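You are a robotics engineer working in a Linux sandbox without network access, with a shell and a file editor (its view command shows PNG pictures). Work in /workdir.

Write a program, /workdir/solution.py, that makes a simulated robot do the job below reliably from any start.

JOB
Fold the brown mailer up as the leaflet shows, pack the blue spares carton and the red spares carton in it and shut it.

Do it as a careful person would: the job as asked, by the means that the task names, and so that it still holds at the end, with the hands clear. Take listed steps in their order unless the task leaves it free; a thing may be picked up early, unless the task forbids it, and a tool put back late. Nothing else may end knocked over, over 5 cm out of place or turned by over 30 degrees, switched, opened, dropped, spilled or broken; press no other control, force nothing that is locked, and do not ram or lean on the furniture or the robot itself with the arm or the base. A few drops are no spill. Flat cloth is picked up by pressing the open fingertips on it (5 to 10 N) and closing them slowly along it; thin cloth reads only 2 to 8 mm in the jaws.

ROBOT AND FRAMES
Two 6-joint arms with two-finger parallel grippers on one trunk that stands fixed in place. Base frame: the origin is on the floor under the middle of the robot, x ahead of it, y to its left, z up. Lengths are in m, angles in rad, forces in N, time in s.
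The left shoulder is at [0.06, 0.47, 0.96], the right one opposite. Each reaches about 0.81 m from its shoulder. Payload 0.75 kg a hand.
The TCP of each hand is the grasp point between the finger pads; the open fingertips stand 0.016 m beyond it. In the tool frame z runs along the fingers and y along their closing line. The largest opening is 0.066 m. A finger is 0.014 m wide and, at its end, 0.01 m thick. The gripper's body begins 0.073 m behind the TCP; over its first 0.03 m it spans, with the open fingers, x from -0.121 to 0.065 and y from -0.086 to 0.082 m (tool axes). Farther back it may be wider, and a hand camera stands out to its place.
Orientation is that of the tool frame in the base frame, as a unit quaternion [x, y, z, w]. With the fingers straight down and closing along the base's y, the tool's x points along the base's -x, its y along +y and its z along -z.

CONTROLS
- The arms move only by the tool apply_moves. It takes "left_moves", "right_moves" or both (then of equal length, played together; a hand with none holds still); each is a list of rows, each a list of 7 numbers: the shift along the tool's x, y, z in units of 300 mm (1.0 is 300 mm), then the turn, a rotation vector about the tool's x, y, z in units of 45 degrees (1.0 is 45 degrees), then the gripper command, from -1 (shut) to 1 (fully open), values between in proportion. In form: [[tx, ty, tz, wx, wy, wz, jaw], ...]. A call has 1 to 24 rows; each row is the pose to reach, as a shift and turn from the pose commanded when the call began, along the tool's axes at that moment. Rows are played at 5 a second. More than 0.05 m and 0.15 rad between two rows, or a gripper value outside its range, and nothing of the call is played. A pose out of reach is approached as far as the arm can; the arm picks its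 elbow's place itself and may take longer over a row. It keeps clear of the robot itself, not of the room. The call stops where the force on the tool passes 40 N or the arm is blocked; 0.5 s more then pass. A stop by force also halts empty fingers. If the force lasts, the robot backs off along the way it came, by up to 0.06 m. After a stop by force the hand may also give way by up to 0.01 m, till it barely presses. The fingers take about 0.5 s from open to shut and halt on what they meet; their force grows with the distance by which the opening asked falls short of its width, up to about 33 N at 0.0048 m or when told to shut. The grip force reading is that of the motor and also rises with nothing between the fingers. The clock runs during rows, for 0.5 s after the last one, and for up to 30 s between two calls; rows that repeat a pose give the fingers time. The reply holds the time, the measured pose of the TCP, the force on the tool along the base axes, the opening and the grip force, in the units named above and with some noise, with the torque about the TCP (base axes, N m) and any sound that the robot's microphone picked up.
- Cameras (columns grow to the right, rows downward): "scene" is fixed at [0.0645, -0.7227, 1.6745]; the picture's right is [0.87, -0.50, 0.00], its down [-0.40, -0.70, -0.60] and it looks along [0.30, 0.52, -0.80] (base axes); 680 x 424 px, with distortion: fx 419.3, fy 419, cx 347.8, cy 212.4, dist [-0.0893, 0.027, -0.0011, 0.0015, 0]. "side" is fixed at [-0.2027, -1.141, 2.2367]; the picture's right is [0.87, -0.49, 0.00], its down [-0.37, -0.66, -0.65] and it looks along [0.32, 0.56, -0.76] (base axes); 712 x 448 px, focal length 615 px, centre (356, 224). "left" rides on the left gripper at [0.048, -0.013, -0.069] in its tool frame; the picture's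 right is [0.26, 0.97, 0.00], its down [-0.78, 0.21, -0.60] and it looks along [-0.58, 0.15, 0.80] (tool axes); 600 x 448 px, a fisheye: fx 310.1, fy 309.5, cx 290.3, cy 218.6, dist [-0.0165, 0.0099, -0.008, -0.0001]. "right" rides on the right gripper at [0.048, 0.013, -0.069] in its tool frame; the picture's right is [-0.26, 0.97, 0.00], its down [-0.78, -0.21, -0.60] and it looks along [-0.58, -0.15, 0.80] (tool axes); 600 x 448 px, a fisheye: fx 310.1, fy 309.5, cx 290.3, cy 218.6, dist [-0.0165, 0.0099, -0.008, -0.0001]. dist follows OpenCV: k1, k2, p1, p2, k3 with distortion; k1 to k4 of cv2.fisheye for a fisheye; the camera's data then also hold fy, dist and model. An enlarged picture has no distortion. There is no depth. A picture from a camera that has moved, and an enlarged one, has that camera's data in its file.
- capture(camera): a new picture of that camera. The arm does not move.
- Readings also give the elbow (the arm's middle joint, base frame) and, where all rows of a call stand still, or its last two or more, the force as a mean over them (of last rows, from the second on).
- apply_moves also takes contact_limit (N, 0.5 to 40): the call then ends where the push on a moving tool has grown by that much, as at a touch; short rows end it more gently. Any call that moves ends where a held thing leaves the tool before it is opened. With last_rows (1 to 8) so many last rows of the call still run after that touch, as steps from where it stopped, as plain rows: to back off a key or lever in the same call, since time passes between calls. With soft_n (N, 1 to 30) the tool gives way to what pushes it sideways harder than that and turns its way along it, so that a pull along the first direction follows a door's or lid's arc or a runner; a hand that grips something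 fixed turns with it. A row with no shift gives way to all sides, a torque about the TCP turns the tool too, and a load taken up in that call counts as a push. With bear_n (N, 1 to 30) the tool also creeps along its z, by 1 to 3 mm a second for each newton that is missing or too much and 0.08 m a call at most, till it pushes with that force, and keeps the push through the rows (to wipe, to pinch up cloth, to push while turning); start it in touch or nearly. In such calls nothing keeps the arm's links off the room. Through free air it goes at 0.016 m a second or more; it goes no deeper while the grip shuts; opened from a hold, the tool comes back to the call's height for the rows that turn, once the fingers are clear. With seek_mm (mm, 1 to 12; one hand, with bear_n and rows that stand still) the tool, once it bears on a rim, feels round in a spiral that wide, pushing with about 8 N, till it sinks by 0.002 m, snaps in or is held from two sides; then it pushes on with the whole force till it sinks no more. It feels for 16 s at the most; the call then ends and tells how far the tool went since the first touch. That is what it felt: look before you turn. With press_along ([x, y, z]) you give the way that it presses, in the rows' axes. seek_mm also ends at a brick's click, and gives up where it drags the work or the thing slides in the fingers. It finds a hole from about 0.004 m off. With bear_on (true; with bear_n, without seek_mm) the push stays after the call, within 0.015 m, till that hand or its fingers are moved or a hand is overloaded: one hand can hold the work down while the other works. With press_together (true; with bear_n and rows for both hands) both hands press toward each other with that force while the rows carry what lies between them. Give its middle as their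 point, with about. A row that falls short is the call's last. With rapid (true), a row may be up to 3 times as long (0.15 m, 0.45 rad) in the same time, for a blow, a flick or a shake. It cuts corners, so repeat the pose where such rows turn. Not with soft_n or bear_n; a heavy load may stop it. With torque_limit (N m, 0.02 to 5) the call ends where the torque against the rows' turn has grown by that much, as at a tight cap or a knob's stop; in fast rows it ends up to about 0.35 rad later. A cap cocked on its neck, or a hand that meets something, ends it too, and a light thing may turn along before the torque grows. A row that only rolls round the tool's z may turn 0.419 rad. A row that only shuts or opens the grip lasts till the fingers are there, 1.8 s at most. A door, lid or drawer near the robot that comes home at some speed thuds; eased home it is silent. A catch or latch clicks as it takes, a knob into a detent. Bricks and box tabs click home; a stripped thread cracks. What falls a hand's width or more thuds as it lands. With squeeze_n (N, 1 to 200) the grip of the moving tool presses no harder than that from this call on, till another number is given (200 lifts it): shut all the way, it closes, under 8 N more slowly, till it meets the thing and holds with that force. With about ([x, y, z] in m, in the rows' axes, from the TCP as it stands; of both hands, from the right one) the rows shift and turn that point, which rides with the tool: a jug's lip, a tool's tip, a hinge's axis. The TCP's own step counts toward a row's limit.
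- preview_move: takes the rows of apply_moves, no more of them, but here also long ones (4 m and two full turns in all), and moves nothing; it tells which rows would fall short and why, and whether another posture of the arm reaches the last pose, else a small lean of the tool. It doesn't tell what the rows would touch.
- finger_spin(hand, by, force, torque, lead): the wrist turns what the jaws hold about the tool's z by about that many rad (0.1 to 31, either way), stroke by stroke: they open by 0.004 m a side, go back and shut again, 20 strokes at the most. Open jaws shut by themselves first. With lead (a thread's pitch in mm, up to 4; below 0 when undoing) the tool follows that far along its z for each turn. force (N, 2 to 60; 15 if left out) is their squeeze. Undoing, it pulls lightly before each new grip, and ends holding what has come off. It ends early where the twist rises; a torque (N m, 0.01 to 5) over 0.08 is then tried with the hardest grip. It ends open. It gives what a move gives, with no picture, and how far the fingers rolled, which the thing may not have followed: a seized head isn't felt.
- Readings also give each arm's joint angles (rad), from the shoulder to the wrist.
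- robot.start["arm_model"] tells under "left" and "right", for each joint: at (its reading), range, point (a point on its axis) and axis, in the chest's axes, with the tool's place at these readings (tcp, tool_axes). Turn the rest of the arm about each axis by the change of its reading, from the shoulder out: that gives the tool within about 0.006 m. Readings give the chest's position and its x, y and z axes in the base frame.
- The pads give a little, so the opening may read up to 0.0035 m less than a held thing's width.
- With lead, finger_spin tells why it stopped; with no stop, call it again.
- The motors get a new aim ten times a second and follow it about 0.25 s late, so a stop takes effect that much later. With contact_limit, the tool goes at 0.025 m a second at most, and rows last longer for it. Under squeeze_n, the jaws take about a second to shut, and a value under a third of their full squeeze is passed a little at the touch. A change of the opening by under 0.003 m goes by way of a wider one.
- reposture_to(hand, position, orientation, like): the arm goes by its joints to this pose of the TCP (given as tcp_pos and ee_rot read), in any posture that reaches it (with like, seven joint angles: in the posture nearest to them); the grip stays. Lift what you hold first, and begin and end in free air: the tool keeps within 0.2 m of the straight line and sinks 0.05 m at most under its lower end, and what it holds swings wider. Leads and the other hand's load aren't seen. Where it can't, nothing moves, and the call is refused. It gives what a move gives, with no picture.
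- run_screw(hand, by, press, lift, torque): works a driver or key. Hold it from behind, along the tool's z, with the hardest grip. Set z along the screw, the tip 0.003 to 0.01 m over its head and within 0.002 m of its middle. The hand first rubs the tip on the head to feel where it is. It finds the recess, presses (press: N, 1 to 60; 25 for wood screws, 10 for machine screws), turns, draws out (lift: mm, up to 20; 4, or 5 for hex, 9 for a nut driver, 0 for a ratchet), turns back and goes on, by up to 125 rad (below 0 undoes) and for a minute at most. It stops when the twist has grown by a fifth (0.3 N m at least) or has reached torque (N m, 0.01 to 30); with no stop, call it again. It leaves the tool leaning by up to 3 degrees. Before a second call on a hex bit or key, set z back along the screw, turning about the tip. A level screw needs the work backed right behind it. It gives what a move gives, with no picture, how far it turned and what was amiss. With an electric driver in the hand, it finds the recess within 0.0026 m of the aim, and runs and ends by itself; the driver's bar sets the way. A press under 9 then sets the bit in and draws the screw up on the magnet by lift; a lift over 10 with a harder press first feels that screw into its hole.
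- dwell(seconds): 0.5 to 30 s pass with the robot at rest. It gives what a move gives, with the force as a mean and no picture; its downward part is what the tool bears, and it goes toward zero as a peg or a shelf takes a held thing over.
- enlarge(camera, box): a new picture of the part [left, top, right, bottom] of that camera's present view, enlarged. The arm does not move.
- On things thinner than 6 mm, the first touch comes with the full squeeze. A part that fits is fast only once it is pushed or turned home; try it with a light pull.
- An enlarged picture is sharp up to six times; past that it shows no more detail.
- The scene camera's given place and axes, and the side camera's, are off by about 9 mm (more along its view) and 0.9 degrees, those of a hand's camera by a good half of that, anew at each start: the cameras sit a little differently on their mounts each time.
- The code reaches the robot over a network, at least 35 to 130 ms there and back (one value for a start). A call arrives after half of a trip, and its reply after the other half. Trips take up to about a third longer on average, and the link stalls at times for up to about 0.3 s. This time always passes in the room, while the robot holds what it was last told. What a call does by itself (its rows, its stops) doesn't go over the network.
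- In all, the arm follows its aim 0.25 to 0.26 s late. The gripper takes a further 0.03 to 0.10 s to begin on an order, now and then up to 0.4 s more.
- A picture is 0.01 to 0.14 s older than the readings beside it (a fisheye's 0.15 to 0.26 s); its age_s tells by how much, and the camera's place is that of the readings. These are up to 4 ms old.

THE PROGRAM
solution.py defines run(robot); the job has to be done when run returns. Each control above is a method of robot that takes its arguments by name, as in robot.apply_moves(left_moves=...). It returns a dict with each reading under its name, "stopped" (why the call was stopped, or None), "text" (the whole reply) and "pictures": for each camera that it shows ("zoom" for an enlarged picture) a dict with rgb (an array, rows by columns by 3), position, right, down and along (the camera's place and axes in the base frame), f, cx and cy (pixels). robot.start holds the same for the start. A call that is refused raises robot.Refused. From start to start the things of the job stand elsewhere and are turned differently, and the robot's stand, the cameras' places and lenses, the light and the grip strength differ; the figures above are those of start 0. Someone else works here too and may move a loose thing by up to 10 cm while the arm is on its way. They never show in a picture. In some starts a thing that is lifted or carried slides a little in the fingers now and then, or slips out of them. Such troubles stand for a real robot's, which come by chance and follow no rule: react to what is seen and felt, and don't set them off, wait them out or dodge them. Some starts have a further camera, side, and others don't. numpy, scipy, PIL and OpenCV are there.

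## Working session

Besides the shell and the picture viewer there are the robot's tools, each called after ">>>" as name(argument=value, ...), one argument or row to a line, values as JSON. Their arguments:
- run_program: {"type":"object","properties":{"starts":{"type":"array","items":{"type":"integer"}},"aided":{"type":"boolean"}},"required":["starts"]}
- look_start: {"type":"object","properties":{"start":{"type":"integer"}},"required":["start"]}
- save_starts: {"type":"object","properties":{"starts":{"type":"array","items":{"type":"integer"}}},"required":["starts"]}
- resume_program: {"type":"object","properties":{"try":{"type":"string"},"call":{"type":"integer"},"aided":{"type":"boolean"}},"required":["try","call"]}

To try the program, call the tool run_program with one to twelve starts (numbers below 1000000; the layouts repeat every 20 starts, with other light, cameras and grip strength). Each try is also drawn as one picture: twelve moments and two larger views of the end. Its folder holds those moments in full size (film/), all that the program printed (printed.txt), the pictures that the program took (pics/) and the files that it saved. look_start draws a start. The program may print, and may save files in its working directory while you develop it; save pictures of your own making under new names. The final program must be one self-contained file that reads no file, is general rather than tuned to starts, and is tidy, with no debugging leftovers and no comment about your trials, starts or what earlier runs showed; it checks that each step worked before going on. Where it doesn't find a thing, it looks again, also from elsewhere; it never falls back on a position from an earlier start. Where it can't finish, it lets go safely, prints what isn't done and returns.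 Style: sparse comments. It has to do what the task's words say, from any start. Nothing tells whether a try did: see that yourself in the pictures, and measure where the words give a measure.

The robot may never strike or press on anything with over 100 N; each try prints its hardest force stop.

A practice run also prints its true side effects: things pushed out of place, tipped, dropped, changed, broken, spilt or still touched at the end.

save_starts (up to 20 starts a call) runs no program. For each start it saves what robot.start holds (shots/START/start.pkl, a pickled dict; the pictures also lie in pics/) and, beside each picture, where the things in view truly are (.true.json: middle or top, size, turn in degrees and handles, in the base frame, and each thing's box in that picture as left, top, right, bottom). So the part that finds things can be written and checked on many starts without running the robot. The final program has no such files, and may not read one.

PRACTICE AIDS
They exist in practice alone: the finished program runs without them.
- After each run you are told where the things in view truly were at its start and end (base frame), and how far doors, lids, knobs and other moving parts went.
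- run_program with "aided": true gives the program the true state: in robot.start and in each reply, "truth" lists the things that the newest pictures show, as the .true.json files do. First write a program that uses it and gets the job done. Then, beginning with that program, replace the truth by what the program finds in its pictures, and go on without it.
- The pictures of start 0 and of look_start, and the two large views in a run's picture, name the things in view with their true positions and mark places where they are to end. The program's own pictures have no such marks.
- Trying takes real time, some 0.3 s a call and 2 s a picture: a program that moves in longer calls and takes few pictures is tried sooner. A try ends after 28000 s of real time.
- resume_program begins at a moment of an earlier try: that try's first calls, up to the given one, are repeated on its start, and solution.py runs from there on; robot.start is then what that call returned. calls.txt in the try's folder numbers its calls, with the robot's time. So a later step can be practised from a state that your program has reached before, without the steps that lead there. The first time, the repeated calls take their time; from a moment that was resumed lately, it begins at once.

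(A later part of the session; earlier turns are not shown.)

```bash
cd /workdir; cat src/f_fold.py
```

```text
# ---------------------------------------------------------------- folding

U, V, Z = np.eye(3)
TAPER = 15


def links(hinge, out, lengths, angles, up=Z):
    """The end of a row of panels that lie along `out` when flat, and the last one's angle."""
    total = np.cumsum(angles)
    return hinge + np.dot(lengths, np.outer(cosd(total), out) + np.outer(sind(total), up)), total[-1]


def lid_links(angles, reach=209.5):
    lengths = np.diff(np.minimum([0, 58.1, 157.9, 209.5], reach))
    return links(np.array([51.5, 0, 1.5]), U, lengths, np.where(lengths > 0, angles, 0))


def side_links(side, angles, u=0.0, reach=120.7):
    lengths = np.diff(np.minimum([0, 57.8, 64.7, 120.7], reach))
    return links(np.array([u, side * 93.3, 1.5]), side * V, lengths, np.where(lengths > 0, angles, 0))


def lid_axes(slope):
    """For the lid at this angle to the table: its crease's place, its way up, its outward normal, and its turn."""
    R = turn(-V * np.radians(slope - 90))
    return np.array([51, 0, 59.6]), R @ Z, R @ U, R


class Folder(Bench):
    """The strokes that fold the mailer."""

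    def __init__(self, robot):
        super().__init__(robot)
        self.way_out = {side: [] for side in SIDES}

    def move(self, ways, carrying=False):
        return super().move(ways, carrying, None if self.place is None else PATTERN.skin(self.poses))

    def angle(self, *names):
        return np.array([self.angles.get(name, 0.0) for name in names]).squeeze()

    def home(self, side):
        """From here a hand sees the whole mailer and can turn above it."""
        yaw, shoulder = wrap(self.place[2]), self.arm[side].shoulder
        frame = flat_pose(*self.place[:2], np.clip(yaw, -0.35, 0.35), self.table)
        spot = carry(frame, [-0.02, side * np.interp(abs(yaw), [0.4, 0.75], [0.2, 0.23]), 0.175])
        spot[0] = max(spot[0], 0.3)
        away = (spot - shoulder)[:2]
        spot[:2] = shoulder[:2] + unit(away) * min(np.linalg.norm(away), 0.56)
        return Waypoint(pose(frame[:3, :3] @ stance(-90 * side), spot), OPEN, None)

    def way_in(self, side, *way):
        """These waypoints, the first reached by the joints; they are kept to leave by."""
        self.way_out[side] = [point._replace(jaw=None, push=(0, 0, 0), step=25) for point in way[::-1]]
        return [way[0]._replace(step=None), *way[1:]]

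    def leave(self, side):
        way, self.way_out[side] = self.way_out[side], []
        return [Waypoint(), *way, self.home(side), Waypoint(), Waypoint()]

    def go_home(self, *sides):
        self.move({side: self.leave(side) for side in sides})
        for side in sides:
            if self.arm[side].astray:
                self.jump(side, self.home(side).tip)

    def pad_stance(self, side, path, things, width=0):
        """The handiest tool axes for pressing along a path, clear of the things given for each of its points; or None.

        The tool leans only along its x, so that the pads bear and not the fingers' smooth backs.
        """
        arm = self.arm[side]
        heading = np.degrees(np.arctan2(*max((path - arm.shoulder)[:, 1::-1], key=np.linalg.norm)))
        choices = [(abs(lean) / 12 + abs(facing - heading * np.clip(lean / 30, 0, 1)) / 60, facing, lean)
                   for facing in heading + np.arange(-150, 151, 15) for lean in range(-20, 51, 10)]
        stops = [(0, 120), (0, 60), *((k, 0) for k in range(len(path))), (-1, 60), (-1, 120)]
        for _, facing, lean in sorted(choices):
            R = turn([0, 0, np.radians(facing)]) @ stance(0, lean)
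            tips = [backed(on_top(path[k], R), mm) for k, mm in stops]
            if (all(arm.has_room(tip) and hand_gap(tip, width * (mm > 0), things[k]) > 12 for tip, (k, mm) in zip(tips, stops))
                    and arm.reaches(*tips)):
                return R
        return None

    def press_along(self, paths, stances, force):
        """Sets the pads down at the start of each hand's path, slides them along it and lifts them off.

        A hand that goes farther than the other, or toward its shoulder, slips sooner and so presses harder.
        """
        tips = {side: [on_top(point, stances[side]) for point in path] for side, path in paths.items()}
        longest, down = max(np.linalg.norm(path[-1] - path[0]) for path in paths.values()) + 1e-6, {}
        for side, path in paths.items():
            share, outward = (path[-1] - path[0]) / longest, unit((path.mean(0) - self.arm[side].shoulder) * [1, 1, 0])
            down[side] = -force * (0.5 + 0.5 * np.linalg.norm(share) - 0.4 * share @ outward) * Z
        self.move({side: [Waypoint(raised(way[0], 10), SHUT, 20), Waypoint(way[0], step=4)] + [Waypoint(push=down[side])] * 2
                   for side, way in tips.items()})
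        self.move({side: [Waypoint(B, push=max(-0.35 * down[side][2], 2) * unit((B - A)[:3, 3] + 1e-9) + down[side])
                          for A, B in zip(way, way[1:])] + [Waypoint(push=down[side])] for side, way in tips.items()})
        self.trace(RIGHT if RIGHT in paths else LEFT, 'slid', True)
        self.way_out |= {side: [Waypoint(backed(way[-1], 120))] for side, way in tips.items()}
        self.move({side: [self.rise(side, 0), self.rise(side, 12, step=4), Waypoint(backed(way[-1], 60))] for side, way in tips.items()})

    def press(self, side, u, v, R, force, height=0):
        """The way to press the fingertips on level card."""
        z = height + 4 + np.abs(R[2, :2]) @ [7, 9]
        above = self.at(u - 110 * R[0, 2], v - 110 * R[1, 2] + 30 * side * np.cos(self.place[2]), height + 130, R, SHUT)
        way = self.way_in(side, above, self.at(u, v, z + 12, R, step=25))
        return way + [self.at(u, v, z, R, step=4), self.at(u, v, z, R, push=(0, 0, -force))]

    def hold_middle(self, side):
        return self.press(side, -5, -5, stance(43, 18, 17), 20)

    def hold_rear(self, side):
        return self.press(side, 32, 0, stance(90, -8, -22), 22)

    def hold_side(self, side, force=15):
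        return self.press(side, 0, side * 184, stance(90 * side, 0, -14 * side), force)

    def touch(self, point, normal, R, push, width=0, step=30):
        """A fingertip's leading corner at a point of the card whose outward normal is given.

        With a width the jaws stand that far open, and its sign picks the finger along the tool's y.
        """
        x, y = np.tanh(6 * normal @ R)[:2]
        across = 4.5 * y - width / 2 - 4.5 * np.sign(width) if width else 9 * y
        return self.at(*(point + R @ [7 * x, across, 0]), R, abs(width) / 33 - 1, step, push)

    def behind(self, edge, angle, out, overlap, R, across=0.0, along=0.0, gap=0.0, width=0):
        """A fingertip `overlap` mm past a flap's edge, against its outside, with forces across and along it.

        While the flap is flatter than the finger's face, its edge lies on that face. A width above 0
        uses the outer finger's pad, one below 0 the inner finger's back.
        """
        face = max(angle, np.degrees(np.arctan2(-R[2, 2], -R[:, 2] @ out)) + TAPER * (width <= 0))
        way = lambda a: cosd(a) * out + sind(a) * Z
        point = edge + 1.5 * way(angle - 90) - overlap * way(face) + gap * out
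        push = across * way(angle + 90) - along * way(angle)
        return self.touch(point, way(face - 90), R, push, width * np.sign(out @ R[:, 1]))

    def bite(self, side, edge, angle, out, R, most, width=0):
        """Sets a finger down just outside a flap's edge, on the table if that is low; gives how far it reaches under it."""
        overlap = min(edge[2] - 1.5 - 10 * abs(R[:, 2] @ out) - 7 * abs(R[2, 0]), most)
        start = self.behind(edge, angle, out, overlap, R, gap=7, width=width)
        above = [start._replace(tip=raised(start.tip, z)) for z in (max(110 - edge[2], 50), overlap + 11)]
        down = [start._replace(push=(0, 0, -2.0))] * (2 if overlap < 5 else 0)
        self.move({side: self.way_in(side, above[0]) + [above[1], start._replace(step=4)] + down})
        return overlap

    def stroke(self, side, way, back):
        """Plays a stroke whose first waypoint makes the touch, then eases back and keeps the way out."""
        down = self.arm[side].push
        touch = way[0]._replace(push=way[0].push + down)
        self.move({side: [way[0]._replace(step=3, push=down), touch, touch]})
        self.trace(side, 'touch')
        self.move({side: [*way, way[-1]]})
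        self.trace(side, 'stroke', True)
        self.move({side: back})
        self.way_out[side] = [self.rise(side, max(50, 130 - self.where(side)[2]))]

    def lift_lid(self):
        """Lifts the tuck's edge, so that the back wall keeps an angle."""
        rest = self.angle('back', 'lid', 'tuck')
        edge = lambda more: lid_links(rest + [more, np.interp(more, [0, 12, 30], [0, 13, 20]), min(more / 3, 5)])
        lean = lambda angle: stance(-90, np.interp(angle, [40, 85], [1.5, -15]), np.interp(angle, [40, 85], [0, -12]))
        overlap = self.bite(LEFT, edge(0)[0] + 40 * V, edge(0)[1], U, lean(edge(0)[1]), 15)

        def point(more, force, gap=0):
            spot, angle = edge(more)
            along = np.interp(angle, [25, 75], [4 if overlap < 5 else 2.5, 1])
            return self.behind(spot + 40 * V, angle, U, overlap, lean(angle), 1.2 * force * min(more / 10, 1), force * along, gap)

        mores = np.r_[0, 0.5, 2:12:2, 12:58 - rest[0]:3]
        low = max(0.6 * (rest[0] + mores[-1]) - 12 - rest[0], 4)
        self.stroke(LEFT, [point(more, 1) for more in mores],
                    [point(more, 0.4) for more in np.arange(mores[-2], low, -6)] + [point(low, 0, 22)._replace(step=8)])

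    def fold_back(self, most, wait=0):
        """Pushes the back wall over past upright, sliding down the lid to the wall itself."""
        rest = self.angle('back', 'lid', 'tuck')

        def point(angle, force, gap=0.0):
            overlap = np.interp(angle, [65, 85, 125], [32, 45, 161])
            R = stance(0, -np.interp(angle, [20, 50, 115, 160], [0, 20, 20, 0]), -np.interp(angle, [20, 50], [12, 8]))
            angles = np.r_[angle, rest[1:] + force * np.interp(overlap, [32, 150], [10, 0]) * np.array([1, 0.2])]
            across = force * np.interp(angle, [125, 155], [140, 360]) / (209.5 - overlap)
            if angle < 66:
                return self.behind(*lid_links(angles), U, overlap, R, across, force * np.interp(angle, [20, 50], [1.5, 0.4]), gap)
            return self.behind(*lid_links(angles, 209.5 - overlap), U, 0, R, across)

        first = point(rest[0], 0, 14)
        self.move({LEFT: self.way_in(LEFT, first._replace(tip=raised(first.tip, 80))) + [first]})
        self.move({LEFT: [point(rest[0], 0)] + [point(a, 1) for a in np.r_[rest[0] + 8:most:5, [most] * (2 + 5 * wait)]]})
        self.trace(LEFT, 'fold back', True)
        self.move({LEFT: [point(a, 0.5 * (a > 95)) for a in np.arange(most - 6, 62, -7)]})
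        self.way_out[LEFT] = [self.rise(LEFT, 60)]

    def lift_front(self):
        rest, R = float(self.angle('front')), stance(-90, -1.5, 0)
        edge = lambda angle: links(np.array([-51.5, -43, 1.5]), -U, [57.5], [angle])
        overlap = self.bite(RIGHT, *edge(rest), -U, R, 10)

        def point(angle, force, gap=0):
            along = np.interp(angle, [20, 65], [6, 2.5])
            return self.behind(*edge(angle), -U, overlap, R, 2.4 * force * min((angle - rest) / 15, 1), force * along, gap)

        self.stroke(RIGHT, [point(angle, 1) for angle in np.r_[rest, rest + 3:72:5]],
                    [point(angle, 0.4) for angle in (60, 50, 40)] + [point(30, 0, 10)])

    def fold_front(self, most, wait=0):
        """Pushes the lifted front wall over past upright with a pad."""
        rest = float(self.angle('front'))
        edge = lambda angle: links(np.array([-51.5, -66, 1.5]), -U, [57.5], [angle])
        lean = lambda angle: stance(-90, np.interp(angle, [60, 140], [4, 12]), 14)
        width = lambda angle: np.interp(angle, [30, 90], [66, 26])
        overlap = self.bite(RIGHT, *edge(rest), -U, lean(rest), 14, width(rest))

        def point(angle, force, gap=0):
            across = min((angle - rest) / 15, 1) * np.interp(angle, [125, 145], [175, 230]) / (57.5 - overlap * (angle > 90))
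            along = np.interp(angle, [25, 75], [4, 0])
            return self.behind(*edge(angle), -U, overlap, lean(angle), force * across, force * along, gap, width(angle))

        low = 0.6 * most - 14
        self.stroke(RIGHT, [point(angle, 1) for angle in np.r_[rest, rest + 3:most:5, most]] + [point(most, 1)] * (5 * wait),
                    [point(angle, 0.5 * (angle > low + 20)) for angle in np.arange(most - 6, low, -8)] + [point(low, 0, 10)])

    def lift_side(self, side):
        """Lifts a side wall's edge, so that a finger can get behind it."""
        rest, R = self.angle(('outer', side), ('top', side), ('inner', side)), stance(180, 0, 1.5 * side)
        edge = lambda more: side_links(side, rest + [more, np.interp(more, [0, 12, 30], [0, 10, 16]), np.interp(more, [0, 12, 30], [0, 9, 13])], -22)
        overlap = self.bite(side, *edge(0), side * V, R, 15)

        def point(more, force, gap=0):
            spot, angle = edge(more)
            along = np.interp(angle, [25, 75], [4 if overlap < 5 else 2.5, 1])
            return self.behind(spot, angle, side * V, overlap, R, force * min(more / 10, 1), force * along, gap)

        mores = np.r_[0, 1, 3:12:3, 12:48 - rest[0]:4]
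        self.stroke(side, [point(more, 1) for more in mores],
                    [point(more, 0.4) for more in mores[-3:4:-2]] + [point(mores[5], 0, 18)._replace(step=8)])

    def from_side(self, side, first):
        """Brings a nearly level finger in from beside the mailer."""
        shifted = lambda v, z: first._replace(tip=pose(p=self.base[:3, :3] @ [0, side * v, z]) @ first.tip)
        self.move({side: self.way_in(side, shifted(0.05, 0.1), shifted(0.04, 0.01)) + [first._replace(step=12)]})

    def fold_ear(self, wall, side, most, wait=0):
        """Pushes an ear round past square; the wall gives way a little, first forward and then back."""
        end = 1 if wall == 'back' else -1
        stands, rest = self.angle(wall, (wall + ' ear', side))

        def point(angle, force, gap=0.0):
            tilt = np.interp(angle, [0, 25, 45, 90, 130], [stands, min(stands + 8, 90), min(stands + 8, 90), 74, 68])
            reach = np.interp(angle, [70, 105, 140], [36, 18, 30])
            up, out = end * cosd(tilt) * U + sind(tilt) * Z, end * sind(tilt) * U - cosd(tilt) * Z
            way = lambda a: side * cosd(a) * V - sind(a) * out
            spot = np.array([end * 51.5, side * 90, 1.5]) + 26 * up + reach * way(angle) + (1.5 + gap) * way(angle - 90)
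            R = stance(-side * (86 + 4 * end), end * np.interp(angle, [80, 140], [0, 6]), -54 * side)
            return self.touch(spot, way(angle - 90), R, force * (1.5 * way(angle + 90) + 0.5 * (angle > 55) * unit(out + Z)))

        self.from_side(side, point(rest, 0, 12))
        way = [point(rest, 0)._replace(step=4)] + [point(a, 1) for a in np.r_[rest + 4:most:8, most]]
        for k in range(0, len(way), 12):
            self.move({side: way[k:k + 12]})
            self.trace(side, 'ear', True)
        self.move({side: [way[-1]] * (1 + 5 * wait)})
        self.move({side: [point(a, 0.5 * (a > 110)) for a in np.arange(most - 10, 80, -10)] + [point(85, 0, 20)]})
        self.way_out[side] = [Waypoint(pose(p=self.base[:3, :3] @ [0, side * 0.04, 0.1]) @ self.arm[side].aim)]

    def right_wall(self, wall, side):
        """Pushes a wall that leans out upright again."""
        end, R = 1 if wall == 'back' else -1, stance(-85 * side, 0, -58 * side)

        def point(angle, force, gap=0.0):
            way = lambda a: end * cosd(a) * U + sind(a) * Z
            spot = np.array([end * 51.5, side * 82, 1.5]) + 34 * way(angle) + (4 + gap) * way(angle - 90)
            return self.touch(spot, way(angle - 90), R, force * way(angle + 90))

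        stands = float(self.angle(wall))
        self.from_side(side, point(stands, 0, 12))
        self.move({side: [point(a, 1.0)._replace(step=4) for a in (stands, 96, 96, 96)]})
        self.trace(side, 'right', True)
        self.move({side: [point(80, 0)._replace(step=3), point(75, 0, 8)]})

    def hold_base(self, side, force=15):
        return self.press(side, -8, side * 31, stance(180, 8, -24 * side), force)

    def roll_side(self, side):
        """Pushes a lifted side wall up and its inner wall over, till the jaws straddle it; False if that lands on an end wall."""
        rest, out, u = self.angle(('outer', side), ('top', side), ('inner', side)), side * V, -14
        lean = lambda outer: stance(180, np.interp(outer, [50, 90], [4, 10]), -side * np.interp(outer, [50, 90], [6, 17]))
        overlap = self.bite(side, *side_links(side, rest, u), out, lean(rest[0]), 24, -42)
        way = []
        for outer in np.r_[rest[0]:91:6, 91]:
            bent = min((outer - rest[0]) / 12, 1)
            edge, angle = side_links(side, [outer, *(rest[1:] + bent * np.array([14, 11]))], u)
            way.append(self.behind(edge, angle, out, np.interp(angle, [60, 90], [overlap, 24]), lean(outer), bent,
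                                   np.interp(angle, [25, 75], [2.5, 0.3]), width=-42))
        self.move({side: [way[0]._replace(step=3)] + way[1:]})
        self.trace(side, 'outer up', True)
        way = [self.behind(*side_links(side, [91, top, np.interp(top, [15, 90], [11, 15])], u, 64.7 + 33), out, 0, lean(90), 2.2, width=-42)
               for top in np.r_[rest[1] + 24:70:10, 70]]
        self.move({side: way + [way[-1]]})
        self.trace(side, 'over', True)
        self.way_out[side] = [self.rise(side, 80)]
        return self.where(side)[2] < 62.5

    def pinch_side(self, side):
        """Goes down astride the side wall and strokes its tab home; False if no click was heard."""
        def grip(z, lean, width, force=3):
            return self.at(-14, side * (95 - max(width, 10) / 2), z - sind(lean) * width / 2, stance(180, 10, -lean * side),
                           width / 33 - 1, 3, -force * Z)

        clicks = self.clicks
        self.move({side: [grip(*stage) for stage in ((58, 16, 42), (48, 12, 42), (38, 8, 39), (28, 4, 34), (23, 0, 28), (22, 0, 20))]})
        self.trace(side, 'astride', True)
        for width in (10.5, 9.5, 8.8, 8):
            self.move({side: [grip(26, 0, 14)] * 4 + [grip(26, 0, width)] * 2 + [grip(13, 0, width, 4 + 4 * (10.5 - width))] * 5})
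            self.trace(side, 'pinch', True)
            if self.clicks > clicks:
                break
        self.move({side: [grip(16, 0, 30, 0)] * 3 + [self.rise(side, 70, step=15)]})
        self.way_out[side] = [self.rise(side, 50)]
        return self.clicks > clicks

    def hold_front(self, side, facing=None, force=8):
        """The way to pinch the front wall and press it on the table."""
        front = min(float(self.angle('front')), 89)
        R, jaw = stance(facing or 90 * side, 90 - front, -8 * side), 0.1
        grip = lambda reach, *more, **rest: self.at(*links(np.array([-51.5, side * 12, 1.5]), -U, [reach], [front])[0], R, *more, **rest)
        way = self.way_in(side, grip(150, jaw), grip(80), grip(32, step=15))
        self.way_out[side] = [grip(32, jaw)] * 3 + self.way_out[side]
        return way + [grip(32)] + [grip(32, SHUT)] * 4 + [grip(32, push=-force * Z)]

    def hold_rim(self, side):
        return self.press(side, -22, side * 90, stance(90 * side, 0, -22 * side), 10, 57)

    @property
    def slope(self):
        """The lid's angle to the table; any push from behind brings it a little past upright."""
        return max(self.angle('back', 'lid').sum(), 98)

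    def astride_wing(self, side, slope, width, depth, push=(0, 0, 0), jaw=None):
        """Jaws from the side round the lid and its folded wing, the rear one on the lid."""
        hinge, up, out, R = lid_axes(slope)
        spot = hinge + side * (82 - depth) * V + 62 * up + (1.5 - width / 2) * out
        return self.at(*spot, R @ stance(90 * side, 0, -60 * side), width / 33 - 1 if jaw is None else jaw, 8, push)

    def fold_wing(self, side):
        """Pushes a wing round with the front finger, then pinches it flat on the lid."""
        slope, rest = self.slope, float(self.angle(('wing', side)))
        hinge, up, out, R = lid_axes(slope)
        R = R @ stance(90 * side, 0, -60 * side)
        way = lambda a: side * cosd(a) * V - sind(a) * out

        def point(angle, force, gap=0.0):
            reach, height = np.interp(angle, [70, 110], [37, 27]), np.interp(angle, [40, 110], [54, 62])
            spot = hinge + side * 82 * V + height * up + reach * way(angle) + (1.5 + gap) * way(angle - 90)
            return self.touch(spot, way(angle - 90), R, force * way(angle + 90), -50 * np.sign(out @ R[:, 1]))

        self.from_side(side, point(rest, 0, 26))
        self.move({side: [point(rest, 0)._replace(step=5)] + [point(a, 1.5) for a in np.r_[rest + 4:118:8, 118]]})
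        self.trace(side, 'wing', True)
        self.move({side: [self.astride_wing(side, slope, width, depth) for width, depth in
                          ((36, 16), (30, 20), (24, 24), (17, 27), (10, 28), (4, 28), (0, 28), (0, 28), (0, 28))]})
        self.trace(side, 'wing flat', True)
        self.angles.update(back=90.5, lid=slope - 90.5)
        self.way_out[side] = []

    def pinches_wing(self, side):
        """Whether the jaws are shut on two layers of card."""
        return 0.0035 < self.arm[side].width < 0.009 and self.where(side)[2] > 70

    def free_wing(self, side):
        """The way to draw the fingers off the pinched wing."""
        slope, tip = self.slope, self.arm[side].tip
        out = lid_axes(slope)[2]
        stages = ((10, 0), (20, 2), (30, 8), (42, 18), (48, 32), (48, 58)) if slope < 120 else ((9, 0), (9, 0), (12, 14), (12, 30), (6, 58))
        way = [Waypoint(pose(p=self.base[:3, :3] @ (side * back * V - (width - 5) / 2 * out) / 1000) @ tip, width / 33 - 1, 8)
               for width, back in stages]
        self.way_out[side] = [way[-1]._replace(tip=pose(p=self.base[:3, :3] @ [0, side * 0.04, 0.015]) @ way[-1].tip, step=25)]
        return way

    def clamp(self, side, slope, push=(0, 0, 0)):
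        return self.astride_wing(side, slope, 4, 28, push - 5 * Z, SHUT)

    def tilt_lid(self, side, slope):
        """Leans the lid by its pinched wing."""
        self.move({side: [self.clamp(side, a) for a in np.linspace(self.slope, slope, 10)]})
        self.angles.update(back=90.5, lid=slope - 90.5)

    def tuck_in(self, side, most):
        """Pushes the tuck round and lowers it behind the front wall, the other hand leading the lid by its wing."""
        start, rest = self.slope, float(self.angle('tuck'))
        way = lambda a: cosd(a) * U + sind(a) * Z

        def point(slope, angle, force, gap=0.0):
            hinge, up, _, _ = lid_axes(slope)
            heading = slope + angle
            spot = hinge + 99.8 * up - 28 * side * V + np.interp(angle, [30, 110], [37, 26]) * way(heading) + (1.5 + gap) * way(heading - 90)
            R = stance(90 * side, np.interp(heading, [170, 270], [0, 20]), -17 * side)
            return self.touch(spot, way(heading - 90), R, force * way(heading + 90), -60 * np.sign(R[0, 1]))

        def lead(stages):
            points = [point(*stage) for stage in stages]
            self.move({side: points, -side: [self.clamp(-side, slope, -force * way(slope + angle + 90)) for slope, angle, force in stages]})

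        first = point(start, rest, 0, 15)
        self.move({side: self.way_in(side, first._replace(tip=raised(first.tip, 40))) + [first._replace(step=12)]})
        lead([(start, rest, 0)] + [(start, a, np.interp(a, [rest, rest + 15, most], [0, 3, 4.5])) for a in np.r_[rest + 5:most:8, most]])
        self.trace(side, 'tuck', True)
        self.trace(-side, 'holder')
        lead([(slope, most, 4.5) for slope in np.linspace(start, 156, 12)] + [(156, most, 4.5)])
        self.trace(side, 'in', True)
        self.trace(-side, 'holder')
        lead([(156, most - 6, 2), (156, most - 14, 0), (156, most - 30, 0)])
        self.angles.update(back=90.5, lid=156 - 90.5, tuck=103)
        self.way_out[side] = [self.rise(side, 70)]

    def on_lid(self, side, slope, force):
        hinge, up, out, _ = lid_axes(slope)
        return self.touch(hinge + 80 * up + 1.5 * out + 10 * side * V, out, stance(90 * side, 0, -14 * side), -force * Z, step=6)

    def shut_lid(self, side):
        """Keeps the lid down while the other hand lets go of its wing, then presses it home; gives the height reached."""
        start = self.slope
        first = self.on_lid(side, start, 0)
        self.move({side: self.way_in(side, first._replace(tip=raised(first.tip, 70))) + [first]})
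        if self.arm[-side].jaw == SHUT:
            self.move({-side: self.free_wing(-side)})
            self.go_home(-side)
        self.trace(side, 'free', True)
        self.move({side: [self.on_lid(side, slope, 3) for slope in np.arange(start + 2, 181, 3)] + [self.on_lid(side, 181, 7)] * 15})
        self.trace(side, 'down', True)
        self.way_out[side] = [self.rise(side, 12, step=3), self.rise(side, 90)]
        return self.where(side)[2]
```

```bash
cd /workdir; cat src/h_run.py; cat dev/h.py dev/f.py dev/all.py dev/y2.py
```

```text
# ---------------------------------------------------------------- the job

# Where both arms reach best for each stage of the work.
LID_PLACE, FRONT_PLACE, WORK_PLACE, PACK_PLACE, ASIDE_PLACE, SHUT_PLACE = np.array(
    [(0.355, 0.135, 20), (0.385, 0.125, 20), (0.37, 0.06, 0), (0.35, 0.07, 45), (0.34, 0.06, 0), (0.375, 0.06, 8)]) * [1, 1, np.pi / 180]
TURNING_SPOT, BLANK_MIDDLE = np.array([0.425, 0.125]), np.array([0.038, 0, 0])
LOCKED = {'outer': 89.5, 'top': 81.5, 'inner': 98, 'front ear': 89.5, 'back ear': 89.5}
ENDS = ('back', 'front')
STANDING = 68


def stages(place, goal):
    """The places on the way to a goal; a blank that faces the wrong way is first turned round in the open."""
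    yaw, way = wrap(place[2]), []
    while abs(yaw) > 0.75 and abs(yaw - goal[2]) > 0.4:
        yaw -= np.clip(yaw - goal[2], -0.95, 0.95)
        way.append(np.r_[TURNING_SPOT - (turn([0, 0, yaw]) @ BLANK_MIDDLE)[:2], yaw])
    return way + [goal]


def places_between(start, goal, z):
    change = apart(start, goal)
    return [flat_pose(*(start + change * share), z) for share in np.linspace(0, 1, int(np.linalg.norm(change * [1, 1, 0.2]) / 0.012) + 3)]


def swept(route, angles, more=np.zeros((0, 3))):
    """Points of the table that the mailer, and further points that go with it, pass over."""
    skin = np.vstack([PATTERN.skin(PATTERN.fold(np.eye(4), angles)), more])
    return np.vstack([carry(frame, skin[skin[:, 2] < 0.025])[:, :2] for a, b in zip(route, route[1:]) for frame in places_between(a, b, 0)])


def folding_room():
    fingers = np.mgrid[-0.036:0.01:0.008, -0.28:0.281:0.008, 0:1].reshape(3, -1).T
    upright = dict(front=80, back=80)
    return np.vstack([swept([LID_PLACE, FRONT_PLACE], {}), swept([FRONT_PLACE, WORK_PLACE], upright),
                      swept([WORK_PLACE] * 2, upright, fingers)])


class Job(Packer):
    """The steps in their order, each checked and tried again where it did not take."""

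    def __init__(self, robot):
        super().__init__(robot)
        self.hold = None

    def until(self, done, attempt, trouble, tries=4):
        for _ in range(tries):
            if done():
                return
            try:
                attempt()
            except Stopped as why:
                self.trace(LEFT, 'STOPPED %s' % why, True)
                self.stand_clear()
                self.look(*SIDES, doubtful=True)
        if not done():
            raise Failed(trouble)

    def stand_clear(self):
        """Lets go of whatever is held or pressed, and takes the hands up and home."""
        self.hold, self.way_out = None, {side: [] for side in SIDES}
        for side in SIDES:
            self.arm[side].forget_plan()
        for side in sorted(SIDES, key=lambda side: -self.arm[side].tip[2, 3]):
            arm = self.arm[side]
            ease = [Waypoint(jaw=min((arm.width + 0.012) / 0.033 - 1, OPEN))] * 4
            for way in (ease, [Waypoint(arm.above(arm.aim, self.table + 0.14), step=15)]):
                with suppress(Stopped):
                    self.move({side: way})
                arm.forget_plan()
            self.go_home(side)

    def look(self, *sides, unsure={}, doubtful=False):
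        """Observes with these hands; if that fails, with all loose creases in doubt and from other places."""
        if not doubtful and self.observe(*sides, unsure=unsure):
            return
        doubt = {name: (angle - 30, angle + 30) for name, angle in self.angles.items() if name not in self.locked}
        for shift in ((0, 0, 0), (0, 0.03, 0.06), (0.06, 0.04, 0.03), (0, 0.08, 0.1)):
            self.move({side: [Waypoint(pose(p=np.multiply(shift, [1, side, 1])) @ self.home(side).tip, OPEN, None), Waypoint()] for side in sides})
            if self.observe(*sides, unsure={**doubt, **unsure}):
                return
        raise Failed('the mailer could not be made out')

    def back_off(self, side, unsure={}):
        self.go_home(side)
        self.look(side, unsure=unsure)

    def let_go(self):
        if self.hold:
            side, self.hold = self.hold[0], None
            self.go_home(side)
            self.look(*SIDES)

    def secure(self, place, side, grip):
        """Has one hand hold the mailer by this grip, near the place where the next stroke needs it."""
        def holds():
            return (self.hold and self.hold[:2] == (side, grip.__name__)
                    and near(self.place, self.hold[2], 10, 6) and near(self.place, place, 22, 8))

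        def take_hold():
            handing_over = self.hold and self.hold[0] == -side and grip == self.hold_side and near(self.place, place, 22, 8)
            if not handing_over:
                self.let_go()
                self.bring(place)
            self.hold = (side, grip.__name__, self.place)
            self.move({side: grip(side)})
            if handing_over:
                self.go_home(-side)
            self.look(-side)

        self.until(holds, take_hold, 'the mailer could not be held')

    # ------------------------------------------------------------ moving things about

    def bring(self, goal):
        """Slides the mailer to a place; each further try is content with a little less."""
        misses = []

        def move_on():
            route = [self.place, *stages(self.place, goal)]
            self.make_room(route)
            if near(self.place, route[0], 10, 5):
                self.shift(goal) if self.angle('front') > STANDING else self.drag(route[1])
                self.look(*SIDES)
                misses.extend(route[1:] if len(route) == 2 else [])

        self.until(lambda: near(self.place, goal, 8 + 2 * len(misses), 3 + len(misses) / 2), move_on, 'the mailer could not be moved', 11)

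    def make_room(self, route):
        """Slides the cartons out of the mailer's way and over to the right hand; gives how many slides that took."""
        room = cKDTree(np.vstack([swept(route, self.angles)] + ([] if self.locked else [folding_room()])))
        clear = lambda spots: room.query(spots)[0] > 0.052
        within = lambda spots: self.from_right(spots) < 0.705
        handy = lambda spots, slack=0: (self.from_right(spots) < 0.665 + slack) & (spots[..., 1] < slack - 0.05)
        for colour in CARTONS:
            if colour not in self.packed and not self.note_carton(colour, self.sights) and colour not in self.cartons:
                self.find_carton(colour)
        for count in range(7):
            wishes = []
            for colour, place in self.cartons.items():
                in_way = room.query(carton_points(colour, place, 0)[:, :2])[0].min() < 0.009
                afar = self.from_right(place[:2]) > 0.72
                wishes += [(colour, wanted) for wanted, due in (
                    (lambda spots: clear(spots) & handy(spots), in_way or not handy(place[:2], 0.025)),
                    (lambda spots: clear(spots) & within(spots), in_way or afar), (within, afar), (clear, in_way)) if due]
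            if not any(self.slide(*wish) for wish in wishes):
                break
            self.look(*SIDES)
        return count

    def drag(self, goal):
        """Slides the blank with two hands: on its side walls, or for a turn on whatever lies left and right.

        The blank lags behind the pads, so they go only as far as they will stay on card.
        """
        frames = places_between(self.place, goal, self.table)
        spots = mirrored([(0, 184), (0, 122), (-85, 68)] + ([] if self.angles else [(80, 68), (180, 60), (235, 40)]))
        tracks = np.stack([carry(frame, np.pad(spots, ((0, 0), (0, 1)), constant_values=3.5) / 1000) for frame in frames], 1)
        some, skin = np.linspace(0, len(frames) - 1, 3).astype(int), PATTERN.skin(PATTERN.fold(np.eye(4), self.angles))
        things = [carry(frames[k], np.vstack([skin[skin[:, 2] > 0.01], Z])) for k in some]
        paths, stances = {}, {}
        for side in (RIGHT, LEFT):
            own = sorted(tracks, key=lambda track: -side * track[:, 1].mean())[:len(tracks) // 2]
            for path in sorted(own, key=self.arm[side].digs_in):
                paths[side], stances[side] = path, self.pad_stance(side, path[some], things)
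                if stances[side] is not None:
                    break
            else:
                raise Failed('the mailer lies out of reach')
            things = [np.vstack([points, carry(on_top(path[k], stances[side]), HULL * 1.15)]) for points, k in zip(things, some)]
        self.move({side: self.way_in(side, *(Waypoint(backed(on_top(paths[side][0], stances[side]), mm), SHUT) for mm in (120, 60)))
                   for side in SIDES})
        last = max(k for k in range(len(frames))
                   if PATTERN.panel_at(carry(inverse(frames[int(0.7 * k)]), [path[k] for path in paths.values()])).min() >= 0)
        self.press_along({side: path[:last + 1] for side, path in paths.items()}, stances, 8)
        self.place = self.place + apart(self.place, goal) * last / (len(frames) - 1)
        self.go_home(*SIDES)

    def shift(self, goal):
        """Slides the box by its pinched front wall."""
        walls = [carry(flat_pose(*place, 0), [-0.05, 0, 0])[:2] for place in (self.place, goal)]
        side = RIGHT if np.linalg.norm(walls - self.arm[RIGHT].shoulder[:2], axis=1).max() < 0.6 else LEFT
        if side == LEFT:
            self.move({RIGHT: [Waypoint(pose(p=(0, -0.14, 0)) @ self.home(RIGHT).tip)]})
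        self.move({side: self.hold_front(side, -90, 2)})
        if self.arm[side].width > 0.0005:
            moves = [frame @ inverse(self.base) for frame in places_between(self.place, goal, self.table)]
            tips = [T @ self.arm[side].aim for T in moves]
            self.move({side: [Waypoint(B, push=0.7 * unit((B - A)[:3, 3] + 1e-9) - 2 * Z) for A, B in zip(tips, tips[1:])]})
            self.way_out[side] = [point._replace(tip=moves[-1] @ point.tip) for point in self.way_out[side]]
            self.place = self.place + apart(self.place, goal)
        self.go_home(side)
        self.go_home(-side)

    # ------------------------------------------------------------ the leaflet's steps

    def get_ready(self):
        self.find_blank()
        self.calibrate()
        self.go_home(*SIDES)
        self.look(*SIDES)
        self.make_room([self.place, *stages(self.place, LID_PLACE)])

    def start_back(self):
        def attempt():
            self.secure(LID_PLACE, RIGHT, self.hold_middle)
            self.lift_lid()
            self.angles = dict(back=0, lid=2, tuck=0) | self.angles
            self.back_off(LEFT, {'back': (-2, 45)})

        self.until(lambda: self.angle('back') > 19, attempt, 'the back wall would not lift')

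    def raise_front(self):
        def attempt():
            self.secure(FRONT_PLACE, LEFT, self.hold_rear)
            if self.angle('front') < 18:
                self.lift_front()
            else:
                self.fold_front(146, 8)
                self.angles |= {('front ear', side): -14 for side in SIDES}
            self.angles.setdefault('front', 0)
            self.back_off(RIGHT, {'front': (-2, 100)})

        self.until(lambda: self.angle('front') > STANDING, attempt, 'the front wall would not stand', 8)

    def raise_back(self):
        def attempt():
            self.secure(FRONT_PLACE, RIGHT, self.hold_side)
            self.fold_back(155, 6)
            self.angles |= {('back ear', side): -12 for side in SIDES} | dict(lid=4)
            self.back_off(LEFT, {'back': (10, 100)})

        self.until(lambda: self.angle('back') > STANDING, attempt, 'the back wall would not stand')

    def turn_in_ears(self, sides=SIDES):
        def attempt():
            self.secure(WORK_PLACE, -side, self.hold_side)
            self.fold_ear(wall, side, 158, 3)
            self.back_off(side, {wall: (55, 95), (wall + ' ear', side): (-20, 115)})

        for side in sides:
            for wall in ENDS:
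                self.until(lambda: self.angle((wall + ' ear', side)) > 78, attempt, 'an ear would not stay in')

    def square_ends(self):
        def attempt():
            self.secure(WORK_PLACE, LEFT, self.hold_side)
            self.right_wall(wall, RIGHT)
            self.back_off(RIGHT, {wall: (55, 95)})

        for wall in ENDS:
            self.until(lambda: self.angle(wall) > 82.5, attempt, 'the %s wall would not stand upright' % wall)

    def lock_side(self, side):
        outer, top, inner = (('outer', side), ('top', side), ('inner', side))

        def lift():
            self.lift_side(side)
            self.angles = {outer: 0, top: 3, inner: 1} | self.angles
            self.back_off(side, {outer: (-2, 45)})

        def roll():
            astride = self.roll_side(side)
            self.hold = None
            self.go_home(-side)
            clicked = astride and self.pinch_side(side)
            self.angles |= {(name, side): angle for name, angle in LOCKED.items()}
            self.go_home(side)
            if not clicked:
                self.look(*SIDES, unsure={outer: (35, 95)})
            if self.angle(outer) > 80:
                self.angles |= {(name, side): angle for name, angle in LOCKED.items()}
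                self.locked |= {(name, side) for name in LOCKED}
                self.look(*SIDES)
            else:
                self.angles |= {top: 55 if astride else 15, inner: 25}
                self.look(*SIDES, unsure={top: (0, 90), inner: (0, 80)})

        def attempt():
            self.secure(WORK_PLACE, -side, self.hold_base)
            roll() if self.angle(outer) > 10 else lift()

        self.until(lambda: outer in self.locked, attempt, 'the %s wall would not lock' % NAME[side], 8)

    def lock_right(self):
        self.lock_side(RIGHT)

    def lock_left(self):
        self.lock_side(LEFT)
        self.angles['front'] = 88
        self.locked.add('front')

    def fetch(self, colour):
        """Slides a carton to where the right hand can pick it, or at least reach it."""
        things, start = self.obstacles(colour), self.cartons[colour][:2]
        high, low = cKDTree(things[things[:, 2] > self.table + 0.07, :2]), cKDTree(things[:, :2])

        def handy(spots):
            return ((self.from_right(spots) < 0.565) & (high.query(spots)[0] > 0.125)
                    & (low.query(spots)[0] > 0.065) & (np.linalg.norm(spots - start, axis=1) > 0.02))

        return (self.slide(colour, handy)
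                or self.slide(colour, lambda spots: self.from_right(spots) < min(self.from_right(start) - 0.04, 0.7)))

    def slot(self):
        """The place along the box for a carton: the end that the other has left free."""
        return next((np.copysign(32, -place[1]) for place in self.packed.values()), 32)

    def pack(self):
        def attempt():
            self.bring(PACK_PLACE)
            for colour in list(self.cartons):
                heading = self.plan_pick(colour, self.slot())
                if heading is not None:
                    self.stow(colour, heading, self.slot())
                    break
            else:
                if not any(self.fetch(colour) for colour in list(self.cartons)):
                    self.bring(ASIDE_PLACE)
                    if not self.make_room([ASIDE_PLACE, PACK_PLACE]):
                        raise Failed('a carton is out of reach')
            self.look(*SIDES)

        self.until(lambda: len(self.packed) == len(CARTONS), attempt, 'the cartons could not be packed', 14)

    def turn_in_wing(self):
        def attempt():
            self.secure(SHUT_PLACE, RIGHT, self.hold_front)
            self.fold_wing(LEFT)
            self.move({LEFT: [Waypoint()] * 15})
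            least = 75 if self.pinches_wing(LEFT) else 0
            self.move({LEFT: self.free_wing(LEFT)})
            self.angles[wing] = 100
            self.back_off(LEFT, {wing: (least, 125)})

        wing = ('wing', LEFT)
        self.until(lambda: self.angle(wing) > 92, attempt, 'the left wing would not stay in')

    def catch_wing(self):
        """Folds the right wing flat on the lid and keeps both pinched, to lead the lid by."""
        def attempt():
            if self.slope < 105 and self.angle('tuck') < 15:
                self.secure(SHUT_PLACE, LEFT, self.hold_front)
            else:
                self.secure(self.place, LEFT, self.hold_rim)
            self.fold_wing(RIGHT)
            if not self.pinches_wing(RIGHT):
                self.move({RIGHT: self.free_wing(RIGHT)})
                self.back_off(RIGHT, {wing: (0, 125)})

        wing = ('wing', RIGHT)
        self.until(lambda: self.pinches_wing(RIGHT), attempt, 'the right wing could not be folded')
        self.angles[wing], self.hold = 172, None
        self.go_home(LEFT)

    def tow(self, goal):
        """Slides the box by its pinched lid and wing."""
        grip = self.astride_wing(RIGHT, self.slope, 4, 28, -Z, SHUT)
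        self.move({RIGHT: [grip._replace(tip=frame @ inverse(self.base) @ grip.tip) for frame in places_between(self.place, goal, self.table)]})
        self.place = self.place + apart(self.place, goal)
        self.move({RIGHT: [self.clamp(RIGHT, self.slope)] * 2})
        self.look(LEFT)

    def shut(self):
        def lead_in():
            self.catch_wing()
            self.tilt_lid(RIGHT, 130)
            self.look(LEFT)
            if not near(self.place, SHUT_PLACE, 18, 7):
                self.tow(SHUT_PLACE)
            self.tuck_in(LEFT, 118)
            self.back_off(LEFT, {'tuck': (-20, 115)})

        def press_home():
            heights.append(self.shut_lid(LEFT))
            self.angles |= {'lid': 90, 'tuck': 90, ('wing', RIGHT): 101}
            self.go_home(LEFT)
            self.look(*SIDES, unsure={'lid': (20, 95), 'tuck': (-20, 115)})

        def attempt():
            press_home() if self.angle('tuck') > 88 and self.angle('lid') > 56 else lead_in()

        heights = [np.inf]
        self.until(lambda: heights[-1] < 66 and self.angle('lid') > 76, attempt, 'the lid would not stay shut', 7)

    def steps(self):
        return [('find the flat mailer', self.get_ready), ('start the back wall', self.start_back),
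                ('raise the front wall', self.raise_front), ('raise the back wall', self.raise_back),
                ('turn in the ears', self.turn_in_ears), ('square the front and back walls', self.square_ends),
                ('lock the right wall', self.lock_right), ('lock the left wall', self.lock_left),
                ('pack the cartons', self.pack), ('turn in the left wing', self.turn_in_wing), ('shut the lid', self.shut)]


def run(robot):
    job = Job(robot)
    steps = job.steps()
    for k, (_, step) in enumerate(steps):
        try:
            step()
        except Failed as why:
            print('Given up: %s. Not done: %s.' % (why, ', '.join(words for words, _ in steps[k:])))
            if job.place is not None:
                with suppress(Failed):
                    job.stand_clear()
            return
    print('The mailer is folded, packed and shut.')
# ---- dev harness
import pickle, time as _time
LOG=open('log.txt','a')
def log(*a):
    f=lambda x: np.round(x,1).tolist() if isinstance(x,np.ndarray) else (round(float(x),2) if isinstance(x,(float,np.floating)) else x)
    print(*[f(x) for x in a],file=LOG,flush=True)
SHORT={'front wall':'F','back wall':'B','lid':'Lid','tuck flap':'T','lid tuck':'T','left':'l','right':'r','front ear':'FE','back ear':'BE','outer wall':'O','wall top':'Tp','inner wall':'I','lid wing':'W'}
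def short(n):
    n=n.replace('brown mailer ','')
    for k in sorted(SHORT,key=len,reverse=True): n=n.replace(k,SHORT[k])
    return n.replace(' ','')
class Spy:
    def __init__(s,robot): s.job=None; s.r=robot; s.start=robot.start; s.Refused=robot.Refused; s.n=0; s.truth={}; s.pics=[]; s.t=0; s.tt=-1; s.moved=True
    def __getattr__(s,name):
        def call(**kw):
            s.n+=1; r=getattr(s.r,name)(**kw); s.t=r.get('time',s.t)
            if r.get('truth'):
                if s.t!=s.tt and name in('capture','enlarge') and s.moved: s.truth={}; s.moved=False
                if name in('capture','enlarge'): s.truth.update({short(t['name']):t for t in r['truth']})
                else: s.truth={short(t['name']):t for t in r['truth']}; s.moved=True
            if name=='enlarge' and 'heard' in r['text']: log('   HEARD in enlarge',s.n); s.job.clicks+=1
            if name in('apply_moves','reposture_to'):
                extra=[l for l in r['text'].split('\n') if not l.startswith(('stops so far','time','left_','right_','chest','left joints','right joints'))]
                if extra: log('   TEXT',s.n,' | '.join(extra)[:300])
            return r
        return call
def tstr(job):
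    T=job.robot.truth; m=T.get('brownmailer')
    out=' '.join('%s=%d'%(k,round(t['now'])) for k,t in sorted(T.items()) if 'now' in t and abs(t['now'])>1.5)
    if m and job.place is not None:
        out+='  | box err %.0f %.0f %.1f tilt %s'%(*((np.array(m['centre'][:2])-job.place[:2])*1000),np.degrees(wrap(np.radians(m['yaw']+90)-job.place[2])),m['tilt'])
    return out
def watch(job,name,at=None,size=0.5,cam='scene'):
    at=getattr(job,'focus',(30,0,50)) if at is None else at; size=getattr(job,'size',size)
    S=job.cams[cam]; P=carry(job.base,np.array(at)/1000); uv=S.pixels(P); w=size*S.focal/np.linalg.norm(P-S.pose[:3,3])/2
    Hh,W=S.light.shape
    p=job.robot.enlarge(camera=cam,box=[int(b) for b in (max(0,uv[0]-w),max(0,uv[1]-w*.62),min(W,uv[0]+w),min(Hh,uv[1]+w*.62))])['pictures']['zoom']
    cv2.imwrite(name+'.png',p['rgb'][:,:,::-1]); job.lastpic=name
def hand(job,side,name):
    S=job.see(side); cv2.imwrite(name+'.png',S.lens['rgb'][:,:,::-1]); pickle.dump((S.lens,S.pose,job.robot.truth,job.place,job.table),open(name+'.pkl','wb')); log('##',name,job.robot.n,tstr(job)); return S
def st(job,side,tag=''):
    a=job.arm[side]; B=job.base[:3,:3]
    log('  ',tag,a.name[0],'tip',job.where(side),'err',B.T@(a.tip-a.aim)[:3,3]*1000,'F',B.T@a.force,'w',a.width*1000,'q',np.degrees(a.joints).round().astype(int).tolist())
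def sa(job,side,tag=''):
    a=job.arm[side]; B=job.base[:3,:3]
    log('  ',job.__dict__.pop('lastpic',''),tag,a.name[0],job.where(side),'e',B.T@(a.tip-a.aim)[:3,3]*1000,'w',a.width*1000,'g',job.reply.get(a.name+'_finger_force'),tstr(job))
def snap(job):
    m=job.robot.truth.get('brownmailer')
    if m: job.place=np.array([*m['centre'][:2],np.radians(m['yaw']+90)])
def save(job,name):
    d={k:v for k,v in job.__dict__.items() if k not in('robot','arm','cams','sights')}; d['way_out']={s:[tuple(p) for p in w] for s,w in job.way_out.items()}
    pickle.dump((d,{s:a.__dict__ for s,a in job.arm.items()},{k:c.lens for k,c in job.cams.items()},job.robot.n),open('ck_'+name+'.pkl','wb')); log('CHECKPOINT',name,'call',job.robot.n,'t',job.robot.t)
def begin(robot,cls):
    job=cls(Spy(robot)); job.robot.job=job; job.cams={k:Sight(p) for k,p in robot.start['pictures'].items()}; return job
def load(robot,cls,run,name):
    import glob
    d,arms,cams,n=pickle.load(open(glob.glob('/workdir/runs/%s*/ck_%s.pkl'%(run,name))[0],'rb'))
    job=cls.__new__(cls); job.__dict__.update(d); job.robot=Spy(robot); job.robot.n=n; job.robot.job=job; job.arm={}
    for s,a in arms.items(): job.arm[s]=Arm.__new__(Arm); job.arm[s].push=np.zeros(3); job.arm[s].astray=False; job.arm[s].__dict__.update(a)
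    job.way_out={s:[Waypoint(*p) for p in w] for s,w in d.get('way_out',{1:[],-1:[]}).items()}
    job.cams={k:Sight(p) for k,p in cams.items()}; return job
KEYS={'F':'front','B':'back','Lid':'lid','T':'tuck'}
for _s,_c in((LEFT,'l'),(RIGHT,'r')):
    for _k,_n in dict(FE='front ear',BE='back ear',O='outer',Tp='top',I='inner',W='wing').items(): KEYS[_c+_k]=(_n,_s)
def tang(job):
    for k,t in job.robot.truth.items():
        if k in KEYS: job.angles[KEYS[k]]=t['now']
def loc(job,name,*sides):
    S=[]
    for s in sides:
        S.append(job.see(s)); tang(job); cv2.imwrite(name+NAME[s][0]+'.png',S[-1].lens['rgb'][:,:,::-1])
    pickle.dump(([(x.lens,x.pose) for x in S],dict(job.angles),job.place,job.table,job.robot.truth),open(name+'.pkl','wb'))
    free=[n for n in ('back',) if job.angles.get(n,0)>5 and 'B' not in job.robot.truth]; best=None
    for b in ((0,-12,12) if free else (0,)):
        A=lambda x:{**job.angles,**{n:job.angles[n]+b+a for n,a in zip(free,x[3:])}}
        build=lambda x:(PATTERN.fold(flat_pose(*(job.place+x[:3]),job.table),A(x)),[None]*len(S))
        d,_=refine(S,build,[.01,.01,.08]+[8]*len(free),(20,12,8,5,3)); g=[agreement(x,build(d)[0]) for x in S]
        if best is None or sum(a for a,_ in g)>best[0]: best=(sum(a for a,_ in g),d,A(d),g)
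    _,d,job.angles,g=best; d=d[:3]; job.place=job.place+d
    log('##',name,job.robot.n,'moved',d*[1000,1000,57.3],g,'back',job.angles.get('back',0.),tstr(job))
DRY=False
def look(j,name,*sides):
    loc(j,name,*sides)
def chain(B,L,T,r=209.5):
    p=np.array([51.5,1.5]); a=0
    for ang,ln in ((B,58.1),(L,99.8),(T,51.6)):
        a+=ang; d=min(ln,r); p=p+d*np.array([cosd(a),sind(a)]); r-=d
        if r<=0: break
    return p,a
def touch(j,P,n,R,force=0,step=30,jaw=None):
    n=np.array(n,float); k=R.T@n
    tip=np.array(P)+1.5*n+R@np.array([7*np.tanh(k[0]*6),9*np.tanh(k[1]*6),0])
    return j.at(*tip,R,jaw,step,-force*n)
def run_way(j,side,way,n=4,tag=''):
    for k in range(0,len(way),n):
        j.move({side:way[k:k+n]}); sa(j,side,tag)
def sweep(*a): pass
INV={v:k for k,v in KEYS.items()}
TRUE={}
def cstr(j):
    o=''
    for c in CARTONS:
        t=j.robot.truth.get(c+'sparescarton')
        if t: o+=' %s[%.0f %.0f %.0f %.0f t%s]'%(c[0],*np.array(t['centre'])*1000,t['yaw'],t.get('tilt'))
    return o
class Dev(Job):
    k=0; fakes={}
    def trace(j,side,tag,pic=False):
        if DRY: return
        if pic:
            j.k+=1; mine=tag in('slid','grasp','carry')
            watch(j,'w%03d'%j.k,at=j.where(side) if mine else None,size=.3 if mine else .45)
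        sa(j,side,tag+(cstr(j) if pic and mine else ''))
    def observe(j,*sides,unsure={}):
        if DRY:
            j.sights=[]
            for n,(a,b) in unsure.items(): j.angles[n]=j.fake(n)
            return True
        j.k+=1; watch(j,'w%03d'%j.k,size=.5); before=(dict(j.angles),j.place); t=_time.process_time()
        ok=super().observe(*sides,unsure=unsure); name='o%03d'%j.k; T=j.robot.truth
        for s,x in zip(sides,j.sights): cv2.imwrite(name+NAME[s][0]+'.png',x.lens['rgb'][:,:,::-1])
        pickle.dump(([(x.lens,x.pose) for x in j.sights],before[0],before[1],j.table,T,unsure,set(j.locked)),open(name+'.pkl','wb'))
        m=T.get('brownmailer'); err=' err %.0f %.0f %.0f'%(*((np.array(m['centre'][:2])-j.place[:2])*1000),np.degrees(wrap(np.radians(m['yaw']+90)-j.place[2])))+(' TILT%s'%m['tilt'] if m['tilt'] else '') if m else ''
        show=[n for n in KEYS.values() if n not in j.locked or abs(T.get(INV[n],{'now':j.angles[n]})['now']-j.angles[n])>5]
        log('##',name,j.robot.n,'OK' if ok else 'BAD','%.2f'%j.share,'at',(j.place*[1000,1000,57.3]).round().astype(int).tolist(),'moved',(apart(before[1],j.place)*[1000,1000,57.3]).round().astype(int).tolist(),err,' '.join('%s=%d%s'%(INV[n],round(a),'(%d)'%T[INV[n]]['now'] if INV[n] in T and abs(T[INV[n]]['now']-a)>3.5 else '') for n,a in sorted([(n,j.angles.get(n,0)) for n in show],key=lambda x:INV[x[0]]) if abs(a)>2.5 or abs(T.get(INV[n],{'now':0})['now'])>3.5))
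        return ok
    def note_carton(j,colour,sights):
        if DRY:
            if colour not in j.packed: j.cartons.setdefault(colour,TRUE[colour])
            return True
        ok=super().note_carton(colour,sights); t=j.robot.truth.get(colour+'sparescarton'); j.k+=1
        if len(sights)==1: cv2.imwrite('c%03d.png'%j.k,sights[0].lens['rgb'][:,:,::-1])
        pickle.dump(([(x.lens,x.pose) for x in sights],colour,j.place,j.table,dict(j.angles),t),open('c%03d.pkl'%j.k,'wb'))
        log('   c%03d'%j.k,colour,ok,*((('in' if colour in j.packed else ''),({**j.cartons,**j.packed}[colour]*[1000,1000,57.3]).round(),)if ok else()),'true',t and (np.array(t['centre'])*1000,t['yaw'],t.get('tilt')))
        return ok
    def go(j,first=None,last=None):
        steps=[s for _,s in j.steps()]; names=[s.__name__ for s in steps]
        for s in steps[names.index(first) if first else 0:names.index(last)+1 if last else None]:
            if s.__name__ not in(first,'get_ready'): save(j,s.__name__)
            log('==',s.__name__)
            try: s()
            except Failed as e:
                log('FAILED',str(e),'t',j.robot.t); print('FAILED',s.__name__,e)
                with suppress(Failed): j.stand_clear()
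                return False
        log('DONE t',j.robot.t,'calls',j.robot.n); return True
for _n in('drag','shift','slide_to','stow','find_carton','lift_lid','lift_front','fold_front','fold_back','fold_ear','right_wall','lift_side','roll_side','pinch_side','fold_wing','tuck_in','shut_lid'):
    def _w(n):
        f=getattr(Job,n)
        def g(j,*a): log(' >',n,*[(x*1000 if x.ndim==1 else 'f%d/l%d'%(np.degrees(np.arctan2(-x[1,0],-x[0,0])),np.degrees(np.arcsin(-x[2,0])))) if isinstance(x,np.ndarray) else x for x in a]); return f(j,*a)
        return g
    setattr(Dev,_n,_w(_n))
def dev(robot,run,name):
    j=load(robot,Dev,run,name); j.sights=[]
    for k,v in dict(locked=set(),cartons={},packed={},hold=None).items(): j.__dict__.setdefault(k,v)
    return j

_above=Arm.above
def _ab(a,tip,h):
    log('   detour',a.name,tip[:3,3]*1000); return _above(a,tip,h)
Arm.above=_ab
def run(robot):
    j=begin(robot,Dev); j.go()
def run(robot):
    j=dev(robot,'066_start205','shut'); n=[0]; f=j.tuck_in; t=j.tow
    def tow(g): log(' > tow'); t(g)
    def tuck_in(side,most):
        n[0]+=1
        if n[0]==1: tow(SHUT_PLACE+[.015,.02,-.3])
        f(side,most if n[0]>1 else 60)
    j.tuck_in=tuck_in; j.tow=tow
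    j.go('shut')
```

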